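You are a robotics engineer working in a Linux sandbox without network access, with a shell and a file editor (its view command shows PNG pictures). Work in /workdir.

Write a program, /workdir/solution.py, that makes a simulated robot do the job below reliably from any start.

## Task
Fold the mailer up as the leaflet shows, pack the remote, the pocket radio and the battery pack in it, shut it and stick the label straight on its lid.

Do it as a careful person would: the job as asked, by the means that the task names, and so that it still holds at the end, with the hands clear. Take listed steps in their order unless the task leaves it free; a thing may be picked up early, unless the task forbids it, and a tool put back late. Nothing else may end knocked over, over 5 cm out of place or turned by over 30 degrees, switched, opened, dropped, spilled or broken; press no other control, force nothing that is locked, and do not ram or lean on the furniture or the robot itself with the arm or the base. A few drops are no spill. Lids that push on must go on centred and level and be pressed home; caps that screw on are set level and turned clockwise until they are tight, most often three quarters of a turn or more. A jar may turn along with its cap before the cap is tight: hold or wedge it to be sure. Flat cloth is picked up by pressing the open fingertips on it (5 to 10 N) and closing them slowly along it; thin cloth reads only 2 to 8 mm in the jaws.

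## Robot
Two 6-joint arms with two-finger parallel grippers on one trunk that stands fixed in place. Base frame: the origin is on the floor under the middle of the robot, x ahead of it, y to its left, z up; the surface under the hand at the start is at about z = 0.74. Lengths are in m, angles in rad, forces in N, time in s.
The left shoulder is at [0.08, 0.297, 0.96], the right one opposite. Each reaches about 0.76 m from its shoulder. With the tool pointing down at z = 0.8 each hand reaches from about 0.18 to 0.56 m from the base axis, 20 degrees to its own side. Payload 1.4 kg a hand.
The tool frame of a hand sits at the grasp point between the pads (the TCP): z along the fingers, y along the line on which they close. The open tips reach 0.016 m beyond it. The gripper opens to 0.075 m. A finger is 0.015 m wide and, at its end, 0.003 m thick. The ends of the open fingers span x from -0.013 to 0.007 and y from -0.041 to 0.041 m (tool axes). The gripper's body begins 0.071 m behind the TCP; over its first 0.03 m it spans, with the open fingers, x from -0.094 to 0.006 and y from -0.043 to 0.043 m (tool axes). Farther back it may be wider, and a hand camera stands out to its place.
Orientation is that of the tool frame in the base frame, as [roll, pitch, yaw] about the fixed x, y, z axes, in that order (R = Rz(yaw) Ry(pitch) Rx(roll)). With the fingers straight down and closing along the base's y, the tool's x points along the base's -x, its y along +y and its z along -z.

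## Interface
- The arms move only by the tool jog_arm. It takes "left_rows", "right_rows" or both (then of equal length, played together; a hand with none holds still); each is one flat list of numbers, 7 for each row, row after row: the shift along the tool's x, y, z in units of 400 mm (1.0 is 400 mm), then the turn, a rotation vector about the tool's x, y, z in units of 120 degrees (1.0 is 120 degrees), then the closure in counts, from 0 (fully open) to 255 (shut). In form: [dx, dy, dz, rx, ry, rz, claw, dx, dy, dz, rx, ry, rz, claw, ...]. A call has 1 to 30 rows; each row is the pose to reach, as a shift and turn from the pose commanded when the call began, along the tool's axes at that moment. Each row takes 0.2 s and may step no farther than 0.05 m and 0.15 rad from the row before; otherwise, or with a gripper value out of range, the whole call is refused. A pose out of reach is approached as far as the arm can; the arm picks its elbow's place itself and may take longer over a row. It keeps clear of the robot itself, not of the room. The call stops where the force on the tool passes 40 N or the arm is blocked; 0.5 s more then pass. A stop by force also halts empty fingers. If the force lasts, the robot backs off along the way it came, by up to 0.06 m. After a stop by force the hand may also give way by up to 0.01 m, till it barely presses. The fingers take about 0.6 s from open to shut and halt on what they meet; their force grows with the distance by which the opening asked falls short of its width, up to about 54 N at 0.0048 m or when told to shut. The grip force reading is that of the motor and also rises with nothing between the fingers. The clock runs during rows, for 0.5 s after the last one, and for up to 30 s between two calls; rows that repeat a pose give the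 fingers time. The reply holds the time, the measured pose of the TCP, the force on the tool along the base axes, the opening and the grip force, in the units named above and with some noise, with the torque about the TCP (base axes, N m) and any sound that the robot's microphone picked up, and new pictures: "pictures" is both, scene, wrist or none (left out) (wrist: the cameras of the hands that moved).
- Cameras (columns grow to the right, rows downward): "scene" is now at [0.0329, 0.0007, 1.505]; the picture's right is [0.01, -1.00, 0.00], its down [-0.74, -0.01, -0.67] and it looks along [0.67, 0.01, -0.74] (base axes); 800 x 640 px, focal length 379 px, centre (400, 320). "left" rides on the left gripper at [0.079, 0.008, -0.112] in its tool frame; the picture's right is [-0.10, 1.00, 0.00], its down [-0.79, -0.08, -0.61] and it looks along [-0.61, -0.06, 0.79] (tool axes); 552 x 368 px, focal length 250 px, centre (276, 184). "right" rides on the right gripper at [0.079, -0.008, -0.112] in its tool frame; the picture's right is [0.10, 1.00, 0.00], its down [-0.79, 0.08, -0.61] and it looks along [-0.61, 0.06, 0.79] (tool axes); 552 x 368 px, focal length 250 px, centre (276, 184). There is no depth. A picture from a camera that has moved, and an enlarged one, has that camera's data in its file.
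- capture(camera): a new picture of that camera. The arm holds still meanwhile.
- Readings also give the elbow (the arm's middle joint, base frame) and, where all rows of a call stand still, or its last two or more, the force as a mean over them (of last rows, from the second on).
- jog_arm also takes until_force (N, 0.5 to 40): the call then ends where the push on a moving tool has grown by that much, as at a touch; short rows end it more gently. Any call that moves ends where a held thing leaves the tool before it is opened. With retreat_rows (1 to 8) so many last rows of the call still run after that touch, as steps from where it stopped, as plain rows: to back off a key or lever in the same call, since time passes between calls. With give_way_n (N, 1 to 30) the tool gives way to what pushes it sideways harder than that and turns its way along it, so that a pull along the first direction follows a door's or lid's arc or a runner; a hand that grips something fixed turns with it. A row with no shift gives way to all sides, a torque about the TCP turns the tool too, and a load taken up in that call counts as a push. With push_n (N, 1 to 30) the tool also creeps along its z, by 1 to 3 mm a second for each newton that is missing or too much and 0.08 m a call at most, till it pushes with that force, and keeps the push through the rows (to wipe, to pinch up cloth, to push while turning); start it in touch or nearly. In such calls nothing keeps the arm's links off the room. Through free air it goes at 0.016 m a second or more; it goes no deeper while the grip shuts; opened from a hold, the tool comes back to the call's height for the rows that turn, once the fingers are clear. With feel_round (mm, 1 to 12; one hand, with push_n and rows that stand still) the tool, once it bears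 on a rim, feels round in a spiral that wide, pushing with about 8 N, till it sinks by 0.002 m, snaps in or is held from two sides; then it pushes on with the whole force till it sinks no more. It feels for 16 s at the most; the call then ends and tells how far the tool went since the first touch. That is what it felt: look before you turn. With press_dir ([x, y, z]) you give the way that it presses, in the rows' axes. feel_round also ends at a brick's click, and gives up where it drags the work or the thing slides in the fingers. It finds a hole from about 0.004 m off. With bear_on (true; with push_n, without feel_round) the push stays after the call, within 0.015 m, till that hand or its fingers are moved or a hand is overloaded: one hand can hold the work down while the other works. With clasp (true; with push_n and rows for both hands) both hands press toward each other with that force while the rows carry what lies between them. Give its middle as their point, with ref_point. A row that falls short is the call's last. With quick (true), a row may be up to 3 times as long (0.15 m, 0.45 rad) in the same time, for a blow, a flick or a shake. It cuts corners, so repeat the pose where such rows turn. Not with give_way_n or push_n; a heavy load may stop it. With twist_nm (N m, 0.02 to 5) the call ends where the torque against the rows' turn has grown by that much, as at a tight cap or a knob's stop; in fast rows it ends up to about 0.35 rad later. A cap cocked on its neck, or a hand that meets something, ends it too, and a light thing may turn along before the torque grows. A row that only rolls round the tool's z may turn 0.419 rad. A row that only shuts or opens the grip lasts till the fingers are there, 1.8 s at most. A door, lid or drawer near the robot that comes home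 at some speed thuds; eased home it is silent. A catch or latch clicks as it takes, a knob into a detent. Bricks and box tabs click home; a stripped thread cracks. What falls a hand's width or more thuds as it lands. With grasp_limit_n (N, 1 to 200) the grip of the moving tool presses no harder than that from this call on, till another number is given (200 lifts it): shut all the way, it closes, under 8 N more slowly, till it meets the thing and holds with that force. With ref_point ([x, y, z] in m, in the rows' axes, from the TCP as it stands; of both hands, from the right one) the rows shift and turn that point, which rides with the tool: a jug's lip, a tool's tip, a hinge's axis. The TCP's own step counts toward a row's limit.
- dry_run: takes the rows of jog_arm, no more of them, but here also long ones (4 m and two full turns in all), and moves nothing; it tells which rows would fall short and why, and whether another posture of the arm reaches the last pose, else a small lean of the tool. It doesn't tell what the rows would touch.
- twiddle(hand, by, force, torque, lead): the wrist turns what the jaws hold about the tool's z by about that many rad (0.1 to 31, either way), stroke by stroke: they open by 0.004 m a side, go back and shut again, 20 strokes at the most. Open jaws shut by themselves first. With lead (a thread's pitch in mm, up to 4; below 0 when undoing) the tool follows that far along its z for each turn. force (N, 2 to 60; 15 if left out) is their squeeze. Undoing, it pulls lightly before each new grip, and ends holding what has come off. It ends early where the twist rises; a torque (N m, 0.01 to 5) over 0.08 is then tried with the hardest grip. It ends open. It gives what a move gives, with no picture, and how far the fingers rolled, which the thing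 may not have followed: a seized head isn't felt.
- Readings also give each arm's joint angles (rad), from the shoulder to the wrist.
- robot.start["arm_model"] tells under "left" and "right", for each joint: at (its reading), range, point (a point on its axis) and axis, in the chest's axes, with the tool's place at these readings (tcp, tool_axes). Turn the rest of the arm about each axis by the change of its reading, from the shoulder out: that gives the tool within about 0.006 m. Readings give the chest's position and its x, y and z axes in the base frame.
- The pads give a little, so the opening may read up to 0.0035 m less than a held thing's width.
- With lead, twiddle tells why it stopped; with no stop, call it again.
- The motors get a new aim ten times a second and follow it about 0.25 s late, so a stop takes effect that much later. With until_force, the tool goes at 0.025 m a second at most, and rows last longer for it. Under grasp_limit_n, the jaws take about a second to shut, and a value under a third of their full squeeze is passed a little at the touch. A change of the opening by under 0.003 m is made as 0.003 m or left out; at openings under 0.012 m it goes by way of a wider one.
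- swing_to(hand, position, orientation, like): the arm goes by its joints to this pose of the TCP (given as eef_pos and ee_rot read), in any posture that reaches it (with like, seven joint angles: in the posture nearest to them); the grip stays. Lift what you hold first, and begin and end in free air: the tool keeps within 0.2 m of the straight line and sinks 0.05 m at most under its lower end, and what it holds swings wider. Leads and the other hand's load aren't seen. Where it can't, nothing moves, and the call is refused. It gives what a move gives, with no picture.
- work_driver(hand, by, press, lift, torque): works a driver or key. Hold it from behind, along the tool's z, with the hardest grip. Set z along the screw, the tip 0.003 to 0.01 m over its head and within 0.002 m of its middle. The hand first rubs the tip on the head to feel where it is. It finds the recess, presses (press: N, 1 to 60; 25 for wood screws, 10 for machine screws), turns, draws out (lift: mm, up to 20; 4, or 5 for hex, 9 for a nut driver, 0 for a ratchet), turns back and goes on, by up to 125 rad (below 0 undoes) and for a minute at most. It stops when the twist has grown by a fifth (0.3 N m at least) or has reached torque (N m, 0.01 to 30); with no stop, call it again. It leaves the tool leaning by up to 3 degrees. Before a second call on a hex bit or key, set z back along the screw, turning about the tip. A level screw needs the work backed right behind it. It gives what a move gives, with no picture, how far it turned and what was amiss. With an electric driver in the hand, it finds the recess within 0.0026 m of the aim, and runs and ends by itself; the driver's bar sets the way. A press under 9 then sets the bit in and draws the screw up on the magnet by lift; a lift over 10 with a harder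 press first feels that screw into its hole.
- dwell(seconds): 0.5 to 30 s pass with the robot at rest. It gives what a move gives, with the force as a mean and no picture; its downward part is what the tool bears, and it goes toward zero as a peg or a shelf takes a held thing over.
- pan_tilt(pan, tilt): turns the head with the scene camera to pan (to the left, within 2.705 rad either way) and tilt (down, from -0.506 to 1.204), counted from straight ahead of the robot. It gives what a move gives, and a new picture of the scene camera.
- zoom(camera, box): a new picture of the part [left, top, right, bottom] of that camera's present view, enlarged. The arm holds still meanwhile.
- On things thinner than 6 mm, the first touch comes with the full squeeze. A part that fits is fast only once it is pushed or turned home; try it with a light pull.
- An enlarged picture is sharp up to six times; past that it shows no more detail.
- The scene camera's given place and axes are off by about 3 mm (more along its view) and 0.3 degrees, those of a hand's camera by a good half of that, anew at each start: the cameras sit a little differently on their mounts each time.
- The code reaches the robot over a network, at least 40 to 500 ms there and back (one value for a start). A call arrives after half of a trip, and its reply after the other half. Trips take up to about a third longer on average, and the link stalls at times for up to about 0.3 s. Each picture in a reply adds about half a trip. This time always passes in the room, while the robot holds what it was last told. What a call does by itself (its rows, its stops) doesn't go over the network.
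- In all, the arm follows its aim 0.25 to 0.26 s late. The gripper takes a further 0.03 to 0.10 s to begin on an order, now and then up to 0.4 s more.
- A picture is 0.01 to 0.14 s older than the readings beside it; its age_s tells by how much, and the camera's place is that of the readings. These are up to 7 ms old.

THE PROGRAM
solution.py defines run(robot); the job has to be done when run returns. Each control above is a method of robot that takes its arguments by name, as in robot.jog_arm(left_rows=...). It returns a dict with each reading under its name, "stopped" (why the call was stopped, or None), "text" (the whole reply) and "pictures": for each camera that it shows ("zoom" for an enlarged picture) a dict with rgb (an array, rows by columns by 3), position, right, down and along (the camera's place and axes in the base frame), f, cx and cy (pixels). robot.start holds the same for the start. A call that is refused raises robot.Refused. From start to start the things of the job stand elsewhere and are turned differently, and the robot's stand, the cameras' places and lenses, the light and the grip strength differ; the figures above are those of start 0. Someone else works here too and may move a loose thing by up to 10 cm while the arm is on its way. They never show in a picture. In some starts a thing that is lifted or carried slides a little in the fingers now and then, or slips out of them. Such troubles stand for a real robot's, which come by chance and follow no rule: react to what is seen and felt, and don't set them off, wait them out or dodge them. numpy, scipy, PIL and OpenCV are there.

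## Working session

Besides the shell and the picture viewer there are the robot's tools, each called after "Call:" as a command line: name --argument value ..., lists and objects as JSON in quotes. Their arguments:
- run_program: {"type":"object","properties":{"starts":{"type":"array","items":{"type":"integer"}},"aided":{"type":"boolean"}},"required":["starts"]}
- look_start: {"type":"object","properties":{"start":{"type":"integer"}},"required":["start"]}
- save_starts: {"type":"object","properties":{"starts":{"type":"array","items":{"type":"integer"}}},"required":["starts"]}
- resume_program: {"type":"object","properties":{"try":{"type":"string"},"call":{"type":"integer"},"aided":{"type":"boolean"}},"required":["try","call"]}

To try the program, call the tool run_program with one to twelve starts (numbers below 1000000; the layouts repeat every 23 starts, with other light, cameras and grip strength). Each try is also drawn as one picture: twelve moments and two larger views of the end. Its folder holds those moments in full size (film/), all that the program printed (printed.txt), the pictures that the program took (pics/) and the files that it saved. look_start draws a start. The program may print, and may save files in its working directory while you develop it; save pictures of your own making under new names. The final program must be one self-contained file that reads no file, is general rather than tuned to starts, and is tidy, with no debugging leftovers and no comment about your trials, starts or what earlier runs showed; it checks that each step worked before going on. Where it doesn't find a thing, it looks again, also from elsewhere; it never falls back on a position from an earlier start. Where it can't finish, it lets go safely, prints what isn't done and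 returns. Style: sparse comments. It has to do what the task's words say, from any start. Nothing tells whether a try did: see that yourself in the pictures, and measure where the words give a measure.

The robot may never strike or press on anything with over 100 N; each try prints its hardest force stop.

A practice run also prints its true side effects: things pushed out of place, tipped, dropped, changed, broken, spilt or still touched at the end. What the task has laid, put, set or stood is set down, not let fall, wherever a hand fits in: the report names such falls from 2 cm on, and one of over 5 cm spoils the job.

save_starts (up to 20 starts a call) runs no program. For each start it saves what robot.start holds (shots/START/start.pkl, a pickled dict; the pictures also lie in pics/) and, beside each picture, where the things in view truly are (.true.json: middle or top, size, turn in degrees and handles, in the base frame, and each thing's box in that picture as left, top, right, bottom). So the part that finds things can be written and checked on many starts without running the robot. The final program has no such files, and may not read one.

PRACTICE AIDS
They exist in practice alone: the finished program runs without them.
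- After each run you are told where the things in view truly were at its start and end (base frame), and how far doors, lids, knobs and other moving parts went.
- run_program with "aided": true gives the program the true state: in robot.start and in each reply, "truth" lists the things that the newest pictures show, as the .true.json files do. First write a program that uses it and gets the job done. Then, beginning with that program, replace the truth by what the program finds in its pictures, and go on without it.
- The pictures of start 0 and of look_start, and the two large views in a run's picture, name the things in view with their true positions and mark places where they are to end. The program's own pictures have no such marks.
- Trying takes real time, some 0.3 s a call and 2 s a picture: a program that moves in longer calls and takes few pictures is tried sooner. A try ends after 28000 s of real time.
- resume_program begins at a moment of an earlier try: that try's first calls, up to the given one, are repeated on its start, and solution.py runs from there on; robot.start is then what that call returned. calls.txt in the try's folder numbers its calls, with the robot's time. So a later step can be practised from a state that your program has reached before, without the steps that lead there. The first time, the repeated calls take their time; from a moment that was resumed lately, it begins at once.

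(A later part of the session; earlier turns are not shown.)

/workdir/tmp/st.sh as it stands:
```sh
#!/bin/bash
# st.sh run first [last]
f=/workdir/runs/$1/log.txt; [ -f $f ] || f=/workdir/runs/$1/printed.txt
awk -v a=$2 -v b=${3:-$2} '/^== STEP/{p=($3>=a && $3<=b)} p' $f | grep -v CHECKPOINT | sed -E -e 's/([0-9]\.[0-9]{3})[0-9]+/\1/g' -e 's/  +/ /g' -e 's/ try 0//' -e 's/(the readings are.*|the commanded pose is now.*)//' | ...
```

```bash
cd /workdir; for s in 50 56 57 60; do echo "=== $s"; W=170 tmp/st.sh 062_start$s 25 | head -50; done
```

```text
=== 50
== STEP 25 shut the lid
436 LOOK63 share 0.94 at [398 49 -89] moved [-1 -1 -1] err [-1 -3 0] | 
 choose the tuck flap l [0.0, 30.0, 0.0] room 14 slack 0.34
 choose the lid r [0.0, 30.0, 0.0] room 13 slack 0.64
438 lead 2 43 trim [4 0 3] l [0 32 219] aim [-1 32 220] F [3 8 3] (399 52 -89) lid=4
439 lead 13 48 trim [3 0 3] l [-0 7 212] aim [-2 4 210] F [4 9 3] (399 52 -89) lid=12
440 lead 23 54 trim [0 0 2] l [-0 -18 196] aim [-3 -24 192] F [-0 3 3] (399 52 -89) flap=52 lid=21
441 lead 34 59 trim [-2 -0 1] l [-0 -42 174] aim [-5 -49 168] F [-0 3 4] (399 52 -89) flap=58 lid=32
442 lead 45 64 trim [-2 -0 1] l [-1 -62 147] aim [-6 -66 142] F [2 5 3] (399 52 -89) flap=61 lid=45
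445 tuck 48 78 trim [3 0 7] l [-4 -70 125] aim [-10 -60 125] F [2 2 2] (399 52 -89) flap=64 lid=55
445 r [0 43 84] aim [8 24 66] F [-3 6 5] (399 52 -89) 
446 tuck 50 92 trim [8 0 10] l [-9 -64 115] aim [-12 -42 123] F [3 -2 3] (399 52 -89) flap=68 lid=62
446 r [1 40 81] aim [14 7 52] F [-3 10 8] (399 52 -89) 
447 tuck 52 104 trim [-14 -0 -5] l [-9 -28 129] aim [-11 -26 127] F [0 -1 2] (389 51 -89) lid=86 wingR=89 flap=46
447 r [2 25 70] aim [28 -23 29] F [4 -1 10] (389 51 -89) 
448 tuck 54 113 trim [-24 -0 -13] l [-11 -37 113] aim [-10 -37 115] F [1 1 4] (389 51 -89) 
448 r [2 25 69] aim [31 -27 25] F [5 -3 12] (389 51 -89) 
449 tuck 56 114 trim [-25 -1 -16] l [-10 -49 102] aim [-9 -47 105] F [-6 -1 3] (389 51 -89) 
449 r [2 26 70] aim [32 -25 24] F [-0 5 13] (389 51 -89) 
450 tuck 62 113 trim [-25 -1 -20] l [-8 -52 92] aim [-8 -51 94] F [-1 2 3] (389 51 -89) 
450 r [3 27 69] aim [34 -19 20] F [-1 4 13] (389 51 -89) 
451 tuck 68 112 trim [-25 -1 -23] l [-6 -54 78] aim [-6 -53 80] F [-0 1 2] (389 51 -89) 
451 r [3 27 69] aim [36 -12 17] F [3 -5 13] (389 51 -89) 
452 tuck 73 108 trim [-25 -1 -25] l [-3 -50 76] aim [-5 -57 66] F [1 -1 -2] (389 51 -89) flap=42
452 r [3 29 69] aim [37 -6 15] F [-2 1 14] (389 51 -89) 
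454 over l [2 -15 120] aim [-0 -16 120] F [-5 -6 -1] (389 51 -89) 
457 home l [-6 -40 72] aim [-24 -62 40] F [-4 -5 17] (389 51 -89) flap=33
462 LOOK64 share 0.95 at [389 48 -89] moved [-9 -1 -0] err [-1 -2 -0] lid:57/nan flap:45/nan | 
shut the lid: 29 degrees short
 choose the tuck flap l [0.0, 30.0, 0.0] room 12 slack 0.32
 choose the lid r [0.0, 30.0, 0.0] room 14 slack 0.68
464 lead 57 45 trim [3 0 3] l [-2 -85 127] aim [-2 -82 127] F [-0 0 3] (390 50 -89) flap=45 lid=58
465 lead 57 50 trim [4 0 4] l [-3 -82 123] aim [-3 -79 125] F [-0 -1 2] (390 50 -89) 
466 lead 58 54 trim [4 0 4] l [-4 -81 121] aim [-4 -77 122] F [2 2 2] (390 50 -89) flap=48
467 lead 58 59 trim [4 0 5] l [-5 -80 116] aim [-5 -76 117] F [1 1 1] (390 50 -89) lid=62
468 lead 59 64 trim [3 0 5] l [-5 -80 113] aim [-5 -74 114] F [2 3 2] (390 50 -89) 
471 tuck 59 78 trim [-5 -0 4] l [-9 -64 106] aim [-9 -63 106] F [1 2 0] (390 50 -89) lid=75
471 r [2 38 76] aim [10 23 62] F [3 -4 4] (390 50 -89) 
472 tuck 59 92 trim [-14 -0 -2] l [-12 -56 104] aim [-10 -55 105] F [1 0 2] (390 50 -89) lid=86
472 r [3 35 71] aim [17 9 49] F [4 -4 5] (390 50 -89) 
473 tuck 59 104 trim [-21 -0 -9] l [-11 -52 103] aim [-9 -51 105] F [-0 1 1] (390 50 -89) 
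473 r [3 34 70] aim [32 -18 26] F [0 5 12] (390 50 -89) 
474 tuck 59 113 trim [-25 -0 -18] l [-9 -48 102] aim [-8 -47 103] F [0 -0 3] (390 50 -89) 
474 r [4 34 69] aim [34 -22 23] F [2 2 12] (390 50 -89) 
475 tuck 59 114 trim [-25 -0 -20] l [-8 -52 94] aim [-8 -51 95] F [-1 1 1] (390 50 -89) flap=45
475 r [4 34 69] aim [34 -22 23] F [2 2 12] (390 50 -89) 
476 tuck 62 113 trim [-25 -0 -21] l [-9 -54 85] aim [-7 -52 88] F [-3 -2 2] (390 50 -89) 
476 r [4 34 69] aim [35 -19 21] F [1 2 13] (390 50 -89) 
477 tuck 68 112 trim [-25 -0 -25] l [-6 -55 77] aim [-6 -54 77] F [-0 2 3] (390 50 -89) 
477 r [5 35 69] aim [37 -12 19] F [-1 -1 13] (390 50 -89) 
=== 56
== STEP 25 shut the lid
439 LOOK66 share 0.94 at [383 45 -78] moved [1 -0 -0] err [2 -1 0] | 
 choose the tuck flap l [-8.0, 30.0, 0.0] room 12 slack 0.28
 choose the lid r [-10.0, 38.0, 0.0] room 17 slack 0.31
441 lead 3 37 trim [4 1 4] l [1 31 220] aim [-1 32 222] F [4 5 2] (381 46 -78) flap=41
442 lead 14 44 trim [2 0 4] l [1 8 213] aim [-1 6 214] F [5 10 3] (381 46 -78) flap=45 lid=11
443 lead 24 51 trim [-1 -0 4] l [1 -20 196] aim [-3 -24 195] F [3 4 2] (381 46 -78) flap=51 lid=21
444 lead 35 57 trim [-3 -1 2] l [0 -42 174] aim [-4 -47 170] F [3 4 3] (381 46 -78) flap=58 lid=32
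445 lead 45 64 trim [-3 -1 3] l [0 -63 146] aim [-6 -63 143] F [2 2 3] (381 46 -78) flap=61 lid=45
448 tuck 48 78 trim [1 0 6] l [-1 -67 128] aim [-10 -55 127] F [2 -1 2] (381 46 -78) flap=67 lid=52
448 r [-2 46 84] aim [6 29 69] F [2 -9 2] (381 46 -78) 
449 tuck 50 92 trim [1 0 5] l [-1 -60 120] aim [-13 -38 122] F [7 -0 3] (381 46 -78) flap=87
449 r [-2 45 83] aim [11 15 55] F [-0 5 8] (381 46 -78) 
450 tuck 52 104 trim [-10 -2 2] l [-10 -41 114] aim [-13 -26 121] F [1 -0 2] (380 46 -78) lid=80 flap=50
450 r [-1 39 73] aim [22 -9 33] F [2 -2 9] (380 46 -78) 
451 tuck 54 113 trim [-25 -6 -9] l [-12 -29 116] aim [-12 -28 119] F [3 2 1] (380 45 -78) lid=86
451 r [-0 38 71] aim [25 -12 28] F [2 -3 11] (380 45 -78) 
452 tuck 56 114 trim [-25 -7 -12] l [-13 -45 102] aim [-10 -43 106] F [1 1 2] (379 45 -78) 
452 r [-0 38 71] aim [26 -11 27] F [0 1 10] (379 45 -78) 
453 tuck 62 113 trim [-25 -8 -14] l [-10 -49 90] aim [-8 -47 94] F [-0 1 1] (379 45 -78) 
453 r [-0 39 71] aim [28 -6 23] F [-1 5 11] (379 45 -78) 
454 tuck 68 112 trim [-25 -9 -17] l [-9 -51 77] aim [-5 -50 82] F [0 1 2] (379 45 -78) 
454 r [-0 39 71] aim [30 0 19] F [1 -4 10] (379 45 -78) 
455 tuck 73 108 trim [-25 -10 -25] l [-4 -49 75] aim [-3 -54 69] F [-2 -1 4] (379 45 -78) flap=44
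455 r [1 40 71] aim [32 6 17] F [-1 -1 12] (379 45 -78) 
457 over l [-3 -16 116] aim [-0 -16 120] F [1 -0 4] (379 45 -78) 
460 home l [-11 -35 71] aim [-26 -50 45] F [-5 -3 15] (380 45 -78) flap=33
465 LOOK67 share 0.95 at [382 44 -78] moved [-1 -2 0] err [2 -1 0] lid:56/nan flap:45/nan | 
shut the lid: 30 degrees short
 choose the tuck flap l [-8.0, 30.0, 0.0] room 12 slack 0.54
 choose the lid r [-10.0, 38.0, 0.0] room 18 slack 0.33
467 lead 56 45 trim [2 0 5] l [-5 -84 124] aim [-2 -81 128] F [-3 -4 0] (380 45 -78) flap=47 lid=58
468 lead 57 50 trim [2 0 8] l [-6 -81 122] aim [-3 -78 128] F [-4 -3 -1] (380 45 -78) 
469 lead 57 54 trim [2 0 8] l [-6 -81 121] aim [-4 -77 125] F [1 1 0] (380 45 -78) 
470 lead 58 59 trim [1 0 8] l [-6 -80 118] aim [-5 -76 121] F [0 1 2] (380 45 -78) flap=50
471 lead 58 64 trim [0 0 7] l [-6 -79 113] aim [-5 -74 116] F [2 1 0] (380 45 -78) lid=63
474 tuck 58 78 trim [-9 -2 7] l [-11 -63 105] aim [-9 -61 108] F [2 1 0] (380 45 -78) lid=76
474 r [0 36 79] aim [8 27 64] F [2 -5 3] (380 45 -78) 
475 tuck 58 92 trim [-19 -4 2] l [-13 -55 105] aim [-11 -54 107] F [-3 -1 -1] (380 45 -78) lid=86
475 r [0 34 73] aim [14 16 51] F [-1 6 7] (380 45 -78) 
476 tuck 58 104 trim [-25 -6 -5] l [-13 -52 102] aim [-11 -51 106] F [-4 -2 2] (380 45 -78) flap=47
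476 r [2 33 71] aim [25 -6 28] F [-1 7 12] (380 45 -78) 
477 tuck 58 113 trim [-25 -7 -11] l [-11 -48 100] aim [-10 -47 105] F [1 2 -1] (380 45 -78) 
477 r [2 33 71] aim [27 -10 25] F [0 6 12] (380 45 -78) 
478 tuck 58 114 trim [-25 -8 -14] l [-11 -47 94] aim [-8 -46 99] F [-1 1 1] (380 45 -78) 
478 r [2 33 71] aim [27 -10 25] F [1 4 12] (380 45 -78) 
479 tuck 62 113 trim [-25 -9 -15] l [-8 -51 85] aim [-6 -49 90] F [0 1 3] (380 45 -78) 
479 r [2 34 71] aim [29 -6 23] F [-3 9 12] (380 45 -78) 
480 tuck 68 112 trim [-25 -10 -18] l [-7 -53 75] aim [-4 -51 79] F [-2 -0 2] (380 45 -78) 
480 r [2 34 71] aim [31 0 19] F [-2 4 13] (380 45 -78) 
=== 57
== STEP 25 shut the lid
455 LOOK65 share 0.94 at [403 44 -88] moved [0 -1 -1] err [-0 7 1] | 
 choose the tuck flap l [0.0, 30.0, 0.0] room 14 slack 0.41
 choose the lid r [0.0, 30.0, 0.0] room 13 slack 0.56
457 lead 1 43 trim [4 0 2] l [-0 34 220] aim [-1 34 220] F [2 3 1] (403 37 -89) lid=3
458 lead 12 48 trim [2 0 2] l [0 10 213] aim [-2 6 210] F [3 6 3] (403 37 -89) lid=11
459 lead 23 54 trim [-1 -0 2] l [-0 -18 196] aim [-3 -25 192] F [3 5 2] (403 37 -89) flap=51 lid=21
460 lead 34 59 trim [-3 -0 0] l [-0 -41 175] aim [-4 -49 168] F [4 7 2] (403 37 -89) flap=57 lid=32
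461 lead 45 64 trim [-4 -0 -1] l [-1 -62 148] aim [-5 -67 140] F [2 3 3] (403 37 -89) flap=60 lid=45
464 tuck 48 78 trim [1 0 4] l [-3 -69 125] aim [-9 -62 123] F [3 3 3] (403 37 -89) flap=66 lid=54
464 r [1 45 82] aim [7 24 66] F [3 -4 3] (403 37 -89) 
465 tuck 50 92 trim [5 0 8] l [-6 -64 115] aim [-12 -44 121] F [2 -3 3] (403 37 -89) flap=80
465 r [1 44 80] aim [13 8 52] F [2 1 7] (403 37 -89) 
466 tuck 52 104 trim [5 0 7] l [-7 -55 110] aim [-11 -28 125] F [1 -6 2] (403 37 -89) flap=99 lid=58
466 r [1 41 79] aim [26 -22 29] F [5 -0 12] (403 37 -89) 
467 tuck 54 113 trim [2 0 5] l [-7 -47 105] aim [-10 -18 127] F [-3 -7 3] (403 37 -89) flap=123
467 r [2 41 78] aim [29 -25 24] F [-1 5 14] (403 37 -89) 
468 tuck 56 114 trim [-2 -0 2] l [-7 -45 103] aim [-9 -20 124] F [0 -6 1] (403 37 -89) flap=127
468 r [2 41 77] aim [30 -24 23] F [5 -2 13] (403 37 -89) 
469 tuck 62 113 trim [-9 -0 -4] l [-7 -46 94] aim [-7 -28 111] F [-1 -3 4] (403 37 -89) lid=63
469 r [2 42 77] aim [32 -18 20] F [2 0 14] (403 37 -89) 
470 tuck 68 112 trim [-13 -0 -9] l [-7 -51 80] aim [-6 -36 95] F [-0 -3 5] (403 37 -89) flap=124 lid=70
470 r [3 41 75] aim [34 -10 17] F [-3 7 14] (403 37 -89) 
471 tuck 73 108 trim [-15 -0 -12] l [-6 -57 68] aim [-5 -44 80] F [-1 -2 2] (403 37 -89) flap=114 lid=76
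471 r [3 41 73] aim [35 -4 15] F [-3 7 14] (403 37 -89) 
473 over l [-1 -16 118] aim [-0 -16 120] F [-4 -3 0] (403 37 -89) lid=82 flap=96
476 home l [-8 -42 66] aim [-24 -60 40] F [-3 -2 11] (403 37 -89) lid=92 flap=88
481 LOOK66 share 0.95 at [402 44 -88] moved [-0 -0 -0] err [-1 7 1] lid:90/nan flap:90/nan | 
=== 60
== STEP 25 shut the lid
449 LOOK74 share 0.93 at [387 46 -61] moved [-0 0 0] err [0 0 -0] | 
 choose the tuck flap l [0.0, 30.0, 0.0] room 13 slack 0.59
 choose the lid r [0.0, 46.0, 0.0] room 11 slack 0.22
451 lead -1 43 trim [3 1 2] l [-1 40 221] aim [-1 40 221] F [3 4 2] (387 46 -61) 
452 lead 11 48 trim [1 1 2] l [-2 13 214] aim [-2 10 212] F [4 4 1] (387 46 -61) flap=46 lid=9
453 lead 22 53 trim [-1 -0 2] l [-2 -16 198] aim [-4 -21 193] F [-3 0 -1] (387 46 -61) flap=53 lid=19
454 lead 34 59 trim [-3 -2 1] l [-2 -41 175] aim [-6 -46 168] F [2 1 3] (387 46 -61) flap=60 lid=30
455 lead 45 64 trim [-4 -2 -1] l [-2 -61 149] aim [-7 -63 140] F [-0 0 3] (387 46 -61) flap=63 lid=43
458 tuck 48 78 trim [-1 -1 4] l [-3 -67 126] aim [-13 -57 120] F [-2 -2 1] (387 46 -61) flap=71 lid=51
458 r [0 46 84] aim [5 29 66] F [-0 5 5] (387 46 -61) 
459 tuck 50 92 trim [-2 -1 5] l [-3 -59 118] aim [-19 -40 115] F [2 -2 4] (387 46 -61) flap=90
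459 r [0 47 82] aim [8 15 51] F [1 0 7] (387 46 -61) 
460 tuck 52 104 trim [-6 -3 2] l [-4 -48 113] aim [-19 -29 113] F [0 -4 2] (387 46 -61) flap=110
460 r [0 46 81] aim [16 -12 26] F [0 8 12] (387 46 -61) 
461 tuck 54 113 trim [-12 -7 -4] l [-4 -42 111] aim [-19 -26 111] F [1 -5 3] (387 46 -61) flap=123
461 r [0 48 79] aim [18 -16 21] F [0 11 13] (387 46 -61) 
462 tuck 56 114 trim [-17 -9 -5] l [-9 -45 99] aim [-19 -33 102] F [1 -3 3] (387 46 -61) 
462 r [1 48 78] aim [19 -15 20] F [-0 7 12] (387 46 -61) 
463 tuck 62 113 trim [-21 -12 -6] l [-15 -48 88] aim [-17 -42 92] F [-3 0 0] (387 46 -61) flap=120
463 r [2 51 76] aim [21 -11 16] F [-1 -3 10] (387 46 -61) 
464 tuck 68 112 trim [-25 -14 -10] l [-19 -50 79] aim [-16 -50 81] F [-1 0 2] (379 41 -62) lid=31 flap=67
464 r [6 51 68] aim [23 -6 13] F [-1 0 10] (379 41 -62) 
465 tuck 73 108 trim [-25 -15 -11] l [-17 -57 66] aim [-15 -58 67] F [-2 0 1] (379 41 -62) 
465 r [9 52 68] aim [25 -1 11] F [-2 -2 11] (379 41 -62) 
 ! 467 jog_arm ['left hand out of reach, approached as far as the arm can: row 4 (row 4: the arm would meet the other arm; short by 0.021 m and 0.07 rad)']
shut the lid: the left hand did not arrive
479 LOOK75 share 0.94 at [375 40 -64] moved [-12 -6 -3] err [0 1 0] lid:30/nan flap:61/nan | 
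 choose the tuck flap l [-8.0, 30.0, 0.0] room 12 slack 0.75
 choose the lid r [0.0, 20.0, 180.0] room 9 slack 0.30
481 lead 30 61 trim [2 1 6] l [-5 -42 170] aim [-6 -40 170] F [-1 -1 2] (375 39 -64) 
482 lead 34 61 trim [1 0 7] l [-5 -45 169] aim [-6 -44 169] F [-2 -1 -0] (375 39 -64) flap=70
483 lead 37 62 trim [-1 -0 6] l [-5 -52 164] aim [-6 -51 162] F [4 2 0] (375 39 -64) 
484 lead 41 63 trim [-2 -1 6] l [-5 -58 154] aim [-7 -58 153] F [5 2 2] (375 39 -64) lid=37
485 lead 45 64 trim [-3 -2 4] l [-5 -63 148] aim [-7 -63 143] F [-1 1 2] (375 39 -64) lid=40
488 tuck 48 78 trim [-5 -3 7] l [-6 -62 126] aim [-12 -56 123] F [-0 -0 5] (375 39 -64) flap=86 lid=45
488 r [-0 46 84] aim [5 26 65] F [-1 9 4] (375 39 -64) 
489 tuck 50 92 trim [-11 -5 6] l [-10 -54 118] aim [-17 -44 117] F [4 -2 2] (375 39 -64) flap=98 lid=49
489 r [0 46 81] aim [10 12 50] F [-0 -1 6] (375 39 -64) 
490 tuck 52 104 trim [-14 -7 4] l [-11 -52 110] aim [-17 -38 114] F [1 -3 2] (375 39 -64) flap=105 lid=53
490 r [0 44 78] aim [19 -16 26] F [0 -0 12] (375 39 -64) 
491 tuck 54 113 trim [-16 -8 0] l [-11 -48 105] aim [-17 -32 112] F [2 -4 1] (375 39 -64) flap=115
491 r [0 43 78] aim [21 -19 21] F [-0 6 13] (375 39 -64) 
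492 tuck 56 114 trim [-17 -9 -2] l [-11 -50 100] aim [-16 -35 106] F [-0 -3 2] (375 39 -64) lid=57
492 r [0 43 77] aim [22 -18 19] F [0 7 13] (375 39 -64) 
493 tuck 62 113 trim [-19 -9 -4] l [-11 -53 87] aim [-15 -40 94] F [-3 -3 1] (375 39 -64) lid=64
493 r [1 42 76] aim [24 -14 16] F [-0 9 12] (375 39 -64) 
494 tuck 68 112 trim [-20 -10 -6] l [-12 -55 74] aim [-14 -44 82] F [1 -3 2] (375 39 -64) lid=70
494 r [1 42 73] aim [26 -8 13] F [-0 -3 12] (375 39 -64) 
495 tuck 73 108 trim [-21 -11 -9] l [-12 -59 66] aim [-13 -50 70] F [-2 -1 3] (375 39 -64) flap=110 lid=74
```

```bash
cd /workdir; cat src/k_run.py; cat src/f_plan.py
```

```text
# ---------------------------------------------------------------- the job
def first_that_suits(job, places, suits):
    """The first of these places for the mailer that passes the test, or else the last."""
    B = job.B
    try:
        for job.B in places:
            if suits(job):
                break
        return job.B
    finally:
        job.B = B


def feeder_room(job, poses, gap):
    """For each pose of the right hand, the room that the feeder leaves it."""
    balls = job.right.balls(job.right.joints_for(np.array(poses))[0], gap)
    return (gap_to_blocks(balls, [job.things['feeder']]) - np.maximum(ROOM, 0)).min(1)


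def side_fits(job):
    """Whether the right hand has room to get at the flat side and the back ear."""
    under = [side_pose(job, job.right, (260, 0, 16), 58, 0, *place) for place in ((-15, 12), (-25, 20), (-35, 28))]
    return feeder_room(job, under, 0).max() > 0.012 and feeder_room(job, [job.tool((130, 108, 21), 190, 42, 135)], 0)[0] > 0.004


def roll_fits(job):
    firsts = [roll_stages(job, 50, rolled)[0][:3] for rolled in (45, 110)]
    return all(feeder_room(job, [side_pose(job, job.right, *stage, -25, 20)], stage[2])[0] > 0.003 for stage in firsts)


def label_fits(job):
    try:
        return bool(label_grip(job, job.places['label']))
    except Trouble:
        return False


def turn_for_label(job):
    places = [job.stations['home'] @ pose(rot([0, 0, rad(a)])) for a in (0, 15, 30, -15, 42, -30, 0)]
    job.stations['last'] = first_that_suits(job, places, label_fits)
    carry(job, job.left, job.stations['last'])


def make_room(job):
    """Choose where to work, move away what lies there, and slide the blank there."""
    work = work_place(job)
    near = station(job, work[1, 3])
    aside = first_that_suits(job, [station(job, y) for y in np.arange(work[1, 3], 0.24, 0.02)], side_fits)
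    home = first_that_suits(job, [station(job, y) for y in np.arange(max(0.05, work[1, 3] - 0.05), 0.19, 0.01)], roll_fits)
    job.stations = {'work': work, 'near': near, 'aside': aside, 'home': home}
    blank = np.vstack([FLAT[0][::3], inner_points({})[::2]])
    left_hand = np.array([(-185, 210, 0), (-220, 212, 0), (-260, 215, 0), (-270, -20, 0), (-295, -20, 0)]) / 1000
    box = blank[(abs(blank[:, 0]) < 0.17) & (abs(blank[:, 1]) < 0.1)]
    route = slide_route(job, work)
    busy = [balls_at(B, blank, min(0.022, 0.008 * k)) for k, B in enumerate(route)]
    busy += [balls_at(B, left_hand, vec(28, 38, 48, 32, 32) / 1000) for B in (work, near)] + [balls_at(near, blank, 0.015)]
    busy += [balls_at(B, box, 0.025) for B in (aside, home)]
    print('places', work[:2, 3], near[:2, 3], aside[:2, 3], home[:2, 3])
    clear_away(job, np.vstack(busy))
    slide_blank(job, work)


def steps(job):
    """What is to be done, where, the hand that holds the box meanwhile, the action, and the least angles that it must leave."""
    left, right = job.bot.arms

    def side(arm, place):
        letter = side_of(job, arm)[1]
        ears = [(f'fold a {arm.hand} ear in', place, other(job, arm), (fold_ear, arm, kind), {kind + letter: 62}) for kind in ('fear', 'bear')]
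        return ears + [(f'raise the {arm.hand} side', place, other(job, arm), (crease_side, arm), {'outer' + letter: 35, 'top' + letter: 25})]
    return [
        ('find the things', None, None, (Job.get_ready,), {}),
        ('lay the mailer straight', None, None, (make_room,), {}),
        ('crease the front wall', 'work', None, (crease_front,), {'front': 15}),
        ('crease the back wall', 'work', None, (raise_back,), {'back': 30}),
        ('raise the front wall', 'work', None, (raise_front, left, 2), {'front': 62}),
        ('raise the back wall', 'near', None, (overfold_back,), {'back': 85}),
        ('lean the lid back', 'near', right, (lean_back, left, 'back', 66, 1), {}),
        *side(left, 'near'),
        *side(right, 'aside'),
        ('stand the back wall up', 'home', left, (stand_up, right, 'back', 101, 82, 0), {}),
        ('lock the right side', 'home', left, (latch_side, right), {'topR': 80}),
        ('lock the left side', 'home', right, (latch_side, left), {'topL': 80}),
        ('open the lid wide', 'home', right, (lean_back, left, 'lid', -50, 4), {}),
        *[('pack the ' + name, 'home', None, (pack, name), {}) for name in PACKING],
        ('stand the lid up', 'home', right, (stand_up, left, 'lid', 22, 0, 2), {'lid': -8}),
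        ('fold the left wing', 'home', right, (fold_wing, left), {'wingL': 78}),
        ('fold the tuck flap', 'home', left, (fold_flap, right), {}),
        ('fold the right wing', 'home', left, (fold_wing, right), {'wingR': 78}),
        ('turn the box for the label', None, left, (turn_for_label,), {}),
        ('shut the lid', 'last', None, (shut_lid,), {'lid': 86}),
        ('stick the label on', None, None, (stick_label,), {}),
        ('press the label down', None, None, (press_label,), {})]


def meets_leaflet(job):
    return job.angles['back'] < 15 and outline_gap(job.B, [job.things['leaflet']]).min() < 0.003


def bring(job, place, holder):
    """See that the mailer is at its place and held as it should be."""
    if holder:
        hold_with(job, holder)
    if place and holder:
        carry(job, holder, job.stations[place])
    elif place and not near_to(job.B, job.stations[place], 0.015 if meets_leaflet(job) else 0.04, 7):
        if job.angles['front'] < 55:
            slide_blank(job, job.stations[place])
        elif job.angles['lid'] < 30:
            carry(job, job.left if job.B[1, 3] > 0 else job.right, job.stations[place])
    hold_with(job, holder)


def draw_back(job, arm):
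    """Open the fingers a little, and draw the hand back along them as far as it has room."""
    bot = job.bot
    bot.glide({arm: [(arm.q, arm.claw)]})
    bot.grip({arm: claw_for(arm.gap + 0.016)}, grasp_limit_n=200)
    beside, way = other(job, arm), []
    for length in np.arange(0.02, 0.125, 0.02):
        q = arm.joints_for(shifted(arm.now, length * (0.3 * UP - arm.now[:3, 2])), arm.q)[0]
        balls = arm.balls(q, arm.gap)
        near = FIXED[1:] + [block for name, block in job.things.items() if name not in PACKING]
        if way and min(gap_to_blocks(balls, near).min(), gap_to_balls(balls, beside.balls(beside.q, beside.gap)).min()) < 0.005:
            break
        way.append((q, arm.claw))
    bot.glide({arm: way})


def withdraw(job):
    """Take the working hand out while the other still holds, then let go; park both."""
    bot, holder = job.bot, job.holder
    if holder and holder.hand in bot.aims:
        bot.glide({holder: bot.aims[holder.hand]})
    job.holder, bot.aims = None, {}
    for arm in sorted(bot.arms, key=lambda a: (a is holder, a.hand not in bot.moved)):
        if apart(arm.now, rest_pose(arm))[0] > 0.05:
            if arm is holder and near_to(arm.now, arm.held, 0.015, 15):
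                unclamp(job, arm)
            else:
                draw_back(job, arm)
    job.free_view()


def look_again(job, before, least):
    """After a mishap, a step's folds may be as they were before it or as it should leave them."""
    names = [n for n in FOLDS if n in least or abs(job.angles[n] - before[n]) > 8]
    job.look(failed={n: before[n] for n in names}, **{n: max(job.angles[n], least.get(n, -90) + 4) for n in names})


def insist(job, what, place, holder, action, least):
    """Do a step until a look shows that it has worked."""
    lack, lost = np.inf, False
    for job.tries in range(12 if action[0] is crease_front else 6):
        try:
            if lost:
                withdraw(job)
                if job.B is not None and action[0] is not Job.get_ready:
                    look_again(job, before, least)
            lost, before = True, dict(job.angles)
            bring(job, place, holder)
            action[0](job, *action[1:])
            lack, lost = max([a - job.angles[n] for n, a in least.items()], default=0), False
            if lack <= 0:
                return
            print(f'{what}: {lack:.0f} degrees short')
        except (Trouble, job.bot.robot.Refused) as trouble:
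            print(f'{what}: {trouble}')
    if lost or lack > 8:
        raise Trouble(what)


def run(robot):
    job = Job(robot)
    todo = steps(job)
    try:
        while todo:
            insist(job, *todo[0])
            del todo[0]
    except Trouble:
        print('Not done: ' + ', '.join(step[0] for step in todo))
    try:
        withdraw(job)
    except (Trouble, robot.Refused) as trouble:
        print(f'The hands are not parked: {trouble}')


# ---------------------------------------------------------------- finding room for the hands
def other(job, arm):
    return job.right if arm is job.left else job.left


def blocks(job, angles=None, skip=()):
    return FIXED + [block for name, block in job.things.items() if name not in skip] + panel_blocks(job.B, {**job.angles, **(angles or {})}, skip)


def choose(job, arm, stroke, ranges, states=None, gap=0.0, avoid=None, name='', skip=(), least=-0.03):
    """The arguments of `stroke`, out of all in `ranges`, whose poses are in reach and have most room.

    The first value of each range is the one liked best. `states` gives the panels' angles at each pose."""
    index = np.array(list(np.ndindex(*map(len, ranges))))
    options = [[r[i] for r, i in zip(ranges, row)] for row in index]
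    q, miss = arm.joints_for(np.array([stroke(*o) for o in options]))
    slack = arm.slack(q).min(1)
    ok = np.flatnonzero((miss.max(1) < 0.001) & (slack > 0.03))
    if not len(ok):
        raise Trouble(f'the {arm.hand} arm cannot reach {name}')
    balls = arm.balls(q[ok], gap)
    room = np.min([(gap_to_blocks(balls[:, k], blocks(job, state, skip)) - ROOM).min(1)
                   for k, state in enumerate(states or [None] * q.shape[1])], 0)
    if avoid is not None:
        room = np.minimum(room, [gap_to_balls(b, avoid).min() - 0.012 for b in balls])
    score = np.minimum(room, 0) * 3 + np.minimum(room, 0.012) + 0.02 * np.minimum(slack[ok], 0.3) - 0.0007 * index[ok].sum(1)
    best = score.argmax()
    explain(job, name, arm, options[ok[best]], room[best], slack[ok[best]], balls[best], states, skip, avoid)
    if room[best] < least:
        raise Trouble(f'the {arm.hand} hand has no room at {name}')
    return options[ok[best]], balls[best]


def go(job, arm, T, claw=None, **options):
    """Take a hand to a pose by a way that is clear of everything."""
    goal = arm.posture(T)
    claw = arm.claw if claw is None else claw
    near, beside = blocks(job), other(job, arm)
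    beside = beside.balls(beside.q, beside.gap)
    gaps = [gap_for(arm.claw), gap_for(claw)]

    def clearance(balls):
        return np.minimum(gap_to_blocks(balls, near), gap_to_balls(balls, beside))
    ends = np.array([arm.aim_q, goal])
    at_ends = [arm.balls(q, g) for q, g in zip(ends, gaps)]
    at_ends = [(b[:, :3], clearance(b)) for b in at_ends]

    def judge(vias):
        route = np.concatenate([np.broadcast_to(ends[0], (len(vias), 1, 6)), vias, np.broadcast_to(goal, (len(vias), 1, 6))], 1)
        Q = np.concatenate([np.linspace(route[:, k], route[:, k + 1], n, axis=1)[:, 1:] for k, n in enumerate((8, 17, 8))], 1)
        lack = 0
        for part, gap in [(slice(0, 16), gaps[0]), (slice(7, None), gaps[1])] if gaps[0] != gaps[1] else [(slice(None), gaps[0])]:
            balls = arm.balls(Q[:, part], gap)
            P = balls[..., :3]
            wanted = np.minimum(0.022, np.minimum(*[c - 0.002 + 0.15 * np.linalg.norm(P - p, axis=-1) for p, c in at_ends]))
            stride = np.linalg.norm(np.gradient(P, axis=1), axis=-1)
            lack = np.maximum(lack, (wanted + np.maximum(stride / 2 - 0.012, 0) - clearance(balls)).max((1, 2)))
        return lack, abs(np.diff(route, axis=1)).max(2).sum(1)
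    raised = [arm.joints_for(np.array([shifted(arm.true(q), h * UP) for q in ends]), ends, 0.1)[0] for h in (0.03, 0.06, 0.1, 0.16)]
    vias = np.array([np.linspace(*ends, 6)[[1, 4]]] + raised + [[a[0], b[1]] for a in raised for b in raised])
    dice = np.random.default_rng(0)
    for spread in (0.3, 0.2, 0.3, 0.12, 0.2, 0.08, 0.05, 0):
        lack, length = judge(vias)
        order = np.argsort(lack + 0.002 * length)
        if lack[order[0]] < 0.002 or not spread:
            break
        best = vias[order[:4]]
        vias = np.concatenate([best, np.repeat(best, 20, 0) + dice.normal(0, spread, (80, 2, 6)) * [0.6, 0.6, 0.8, 1, 1, 1]])
        vias = np.clip(vias, arm.chain.range[:, 0] + 0.05, arm.chain.range[:, 1] - 0.05)
    if lack[order[0]] > 0.003:
        print('  go', arm.hand, 'lack %.0f' % (lack[order[0]] * 1e3), 'ends', [round(c.min() * 1e3) for _, c in at_ends])
    if lack[order[0]] > 0.02:
        raise Trouble(f'the {arm.hand} hand found no clear way')
    a, b = vias[order[0]]
    arm.trim = np.zeros(3)
    reply = job.bot.glide({arm: [(a, arm.claw), ((a + b) / 2, claw), (b, claw), (goal, claw)]}, **options)
    if arm.adrift or not near_to(arm.now, T, 0.02, 3.5):
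        job.bot.swing(arm, goal)
        reply = None
    if apart(arm.now, T)[0] > 0.025:
        raise Trouble(f'the {arm.hand} hand did not arrive')
    return reply


def go_laden(job, arm, T, load, **options):
    """The same with a thing in the fingers, given as balls in the tool frame."""
    arm.load = load
    try:
        return go(job, arm, T, **options)
    finally:
        arm.load = load[:0]


def go_both(job, goals):
    """Take the hands to their (pose, claw), the one first whose goal is free."""
    def room(arm):
        T, claw = goals[arm]
        beside = other(job, arm)
        return gap_to_balls(arm.balls(arm.posture(T), gap_for(claw)), beside.balls(beside.q, beside.gap)).min()
    order = sorted(goals, key=room, reverse=True)
    if room(order[0]) < 0.01:
        go(job, other(job, order[0]), rest_pose(other(job, order[0])))
    for arm in order:
        go(job, arm, *goals[arm])
```

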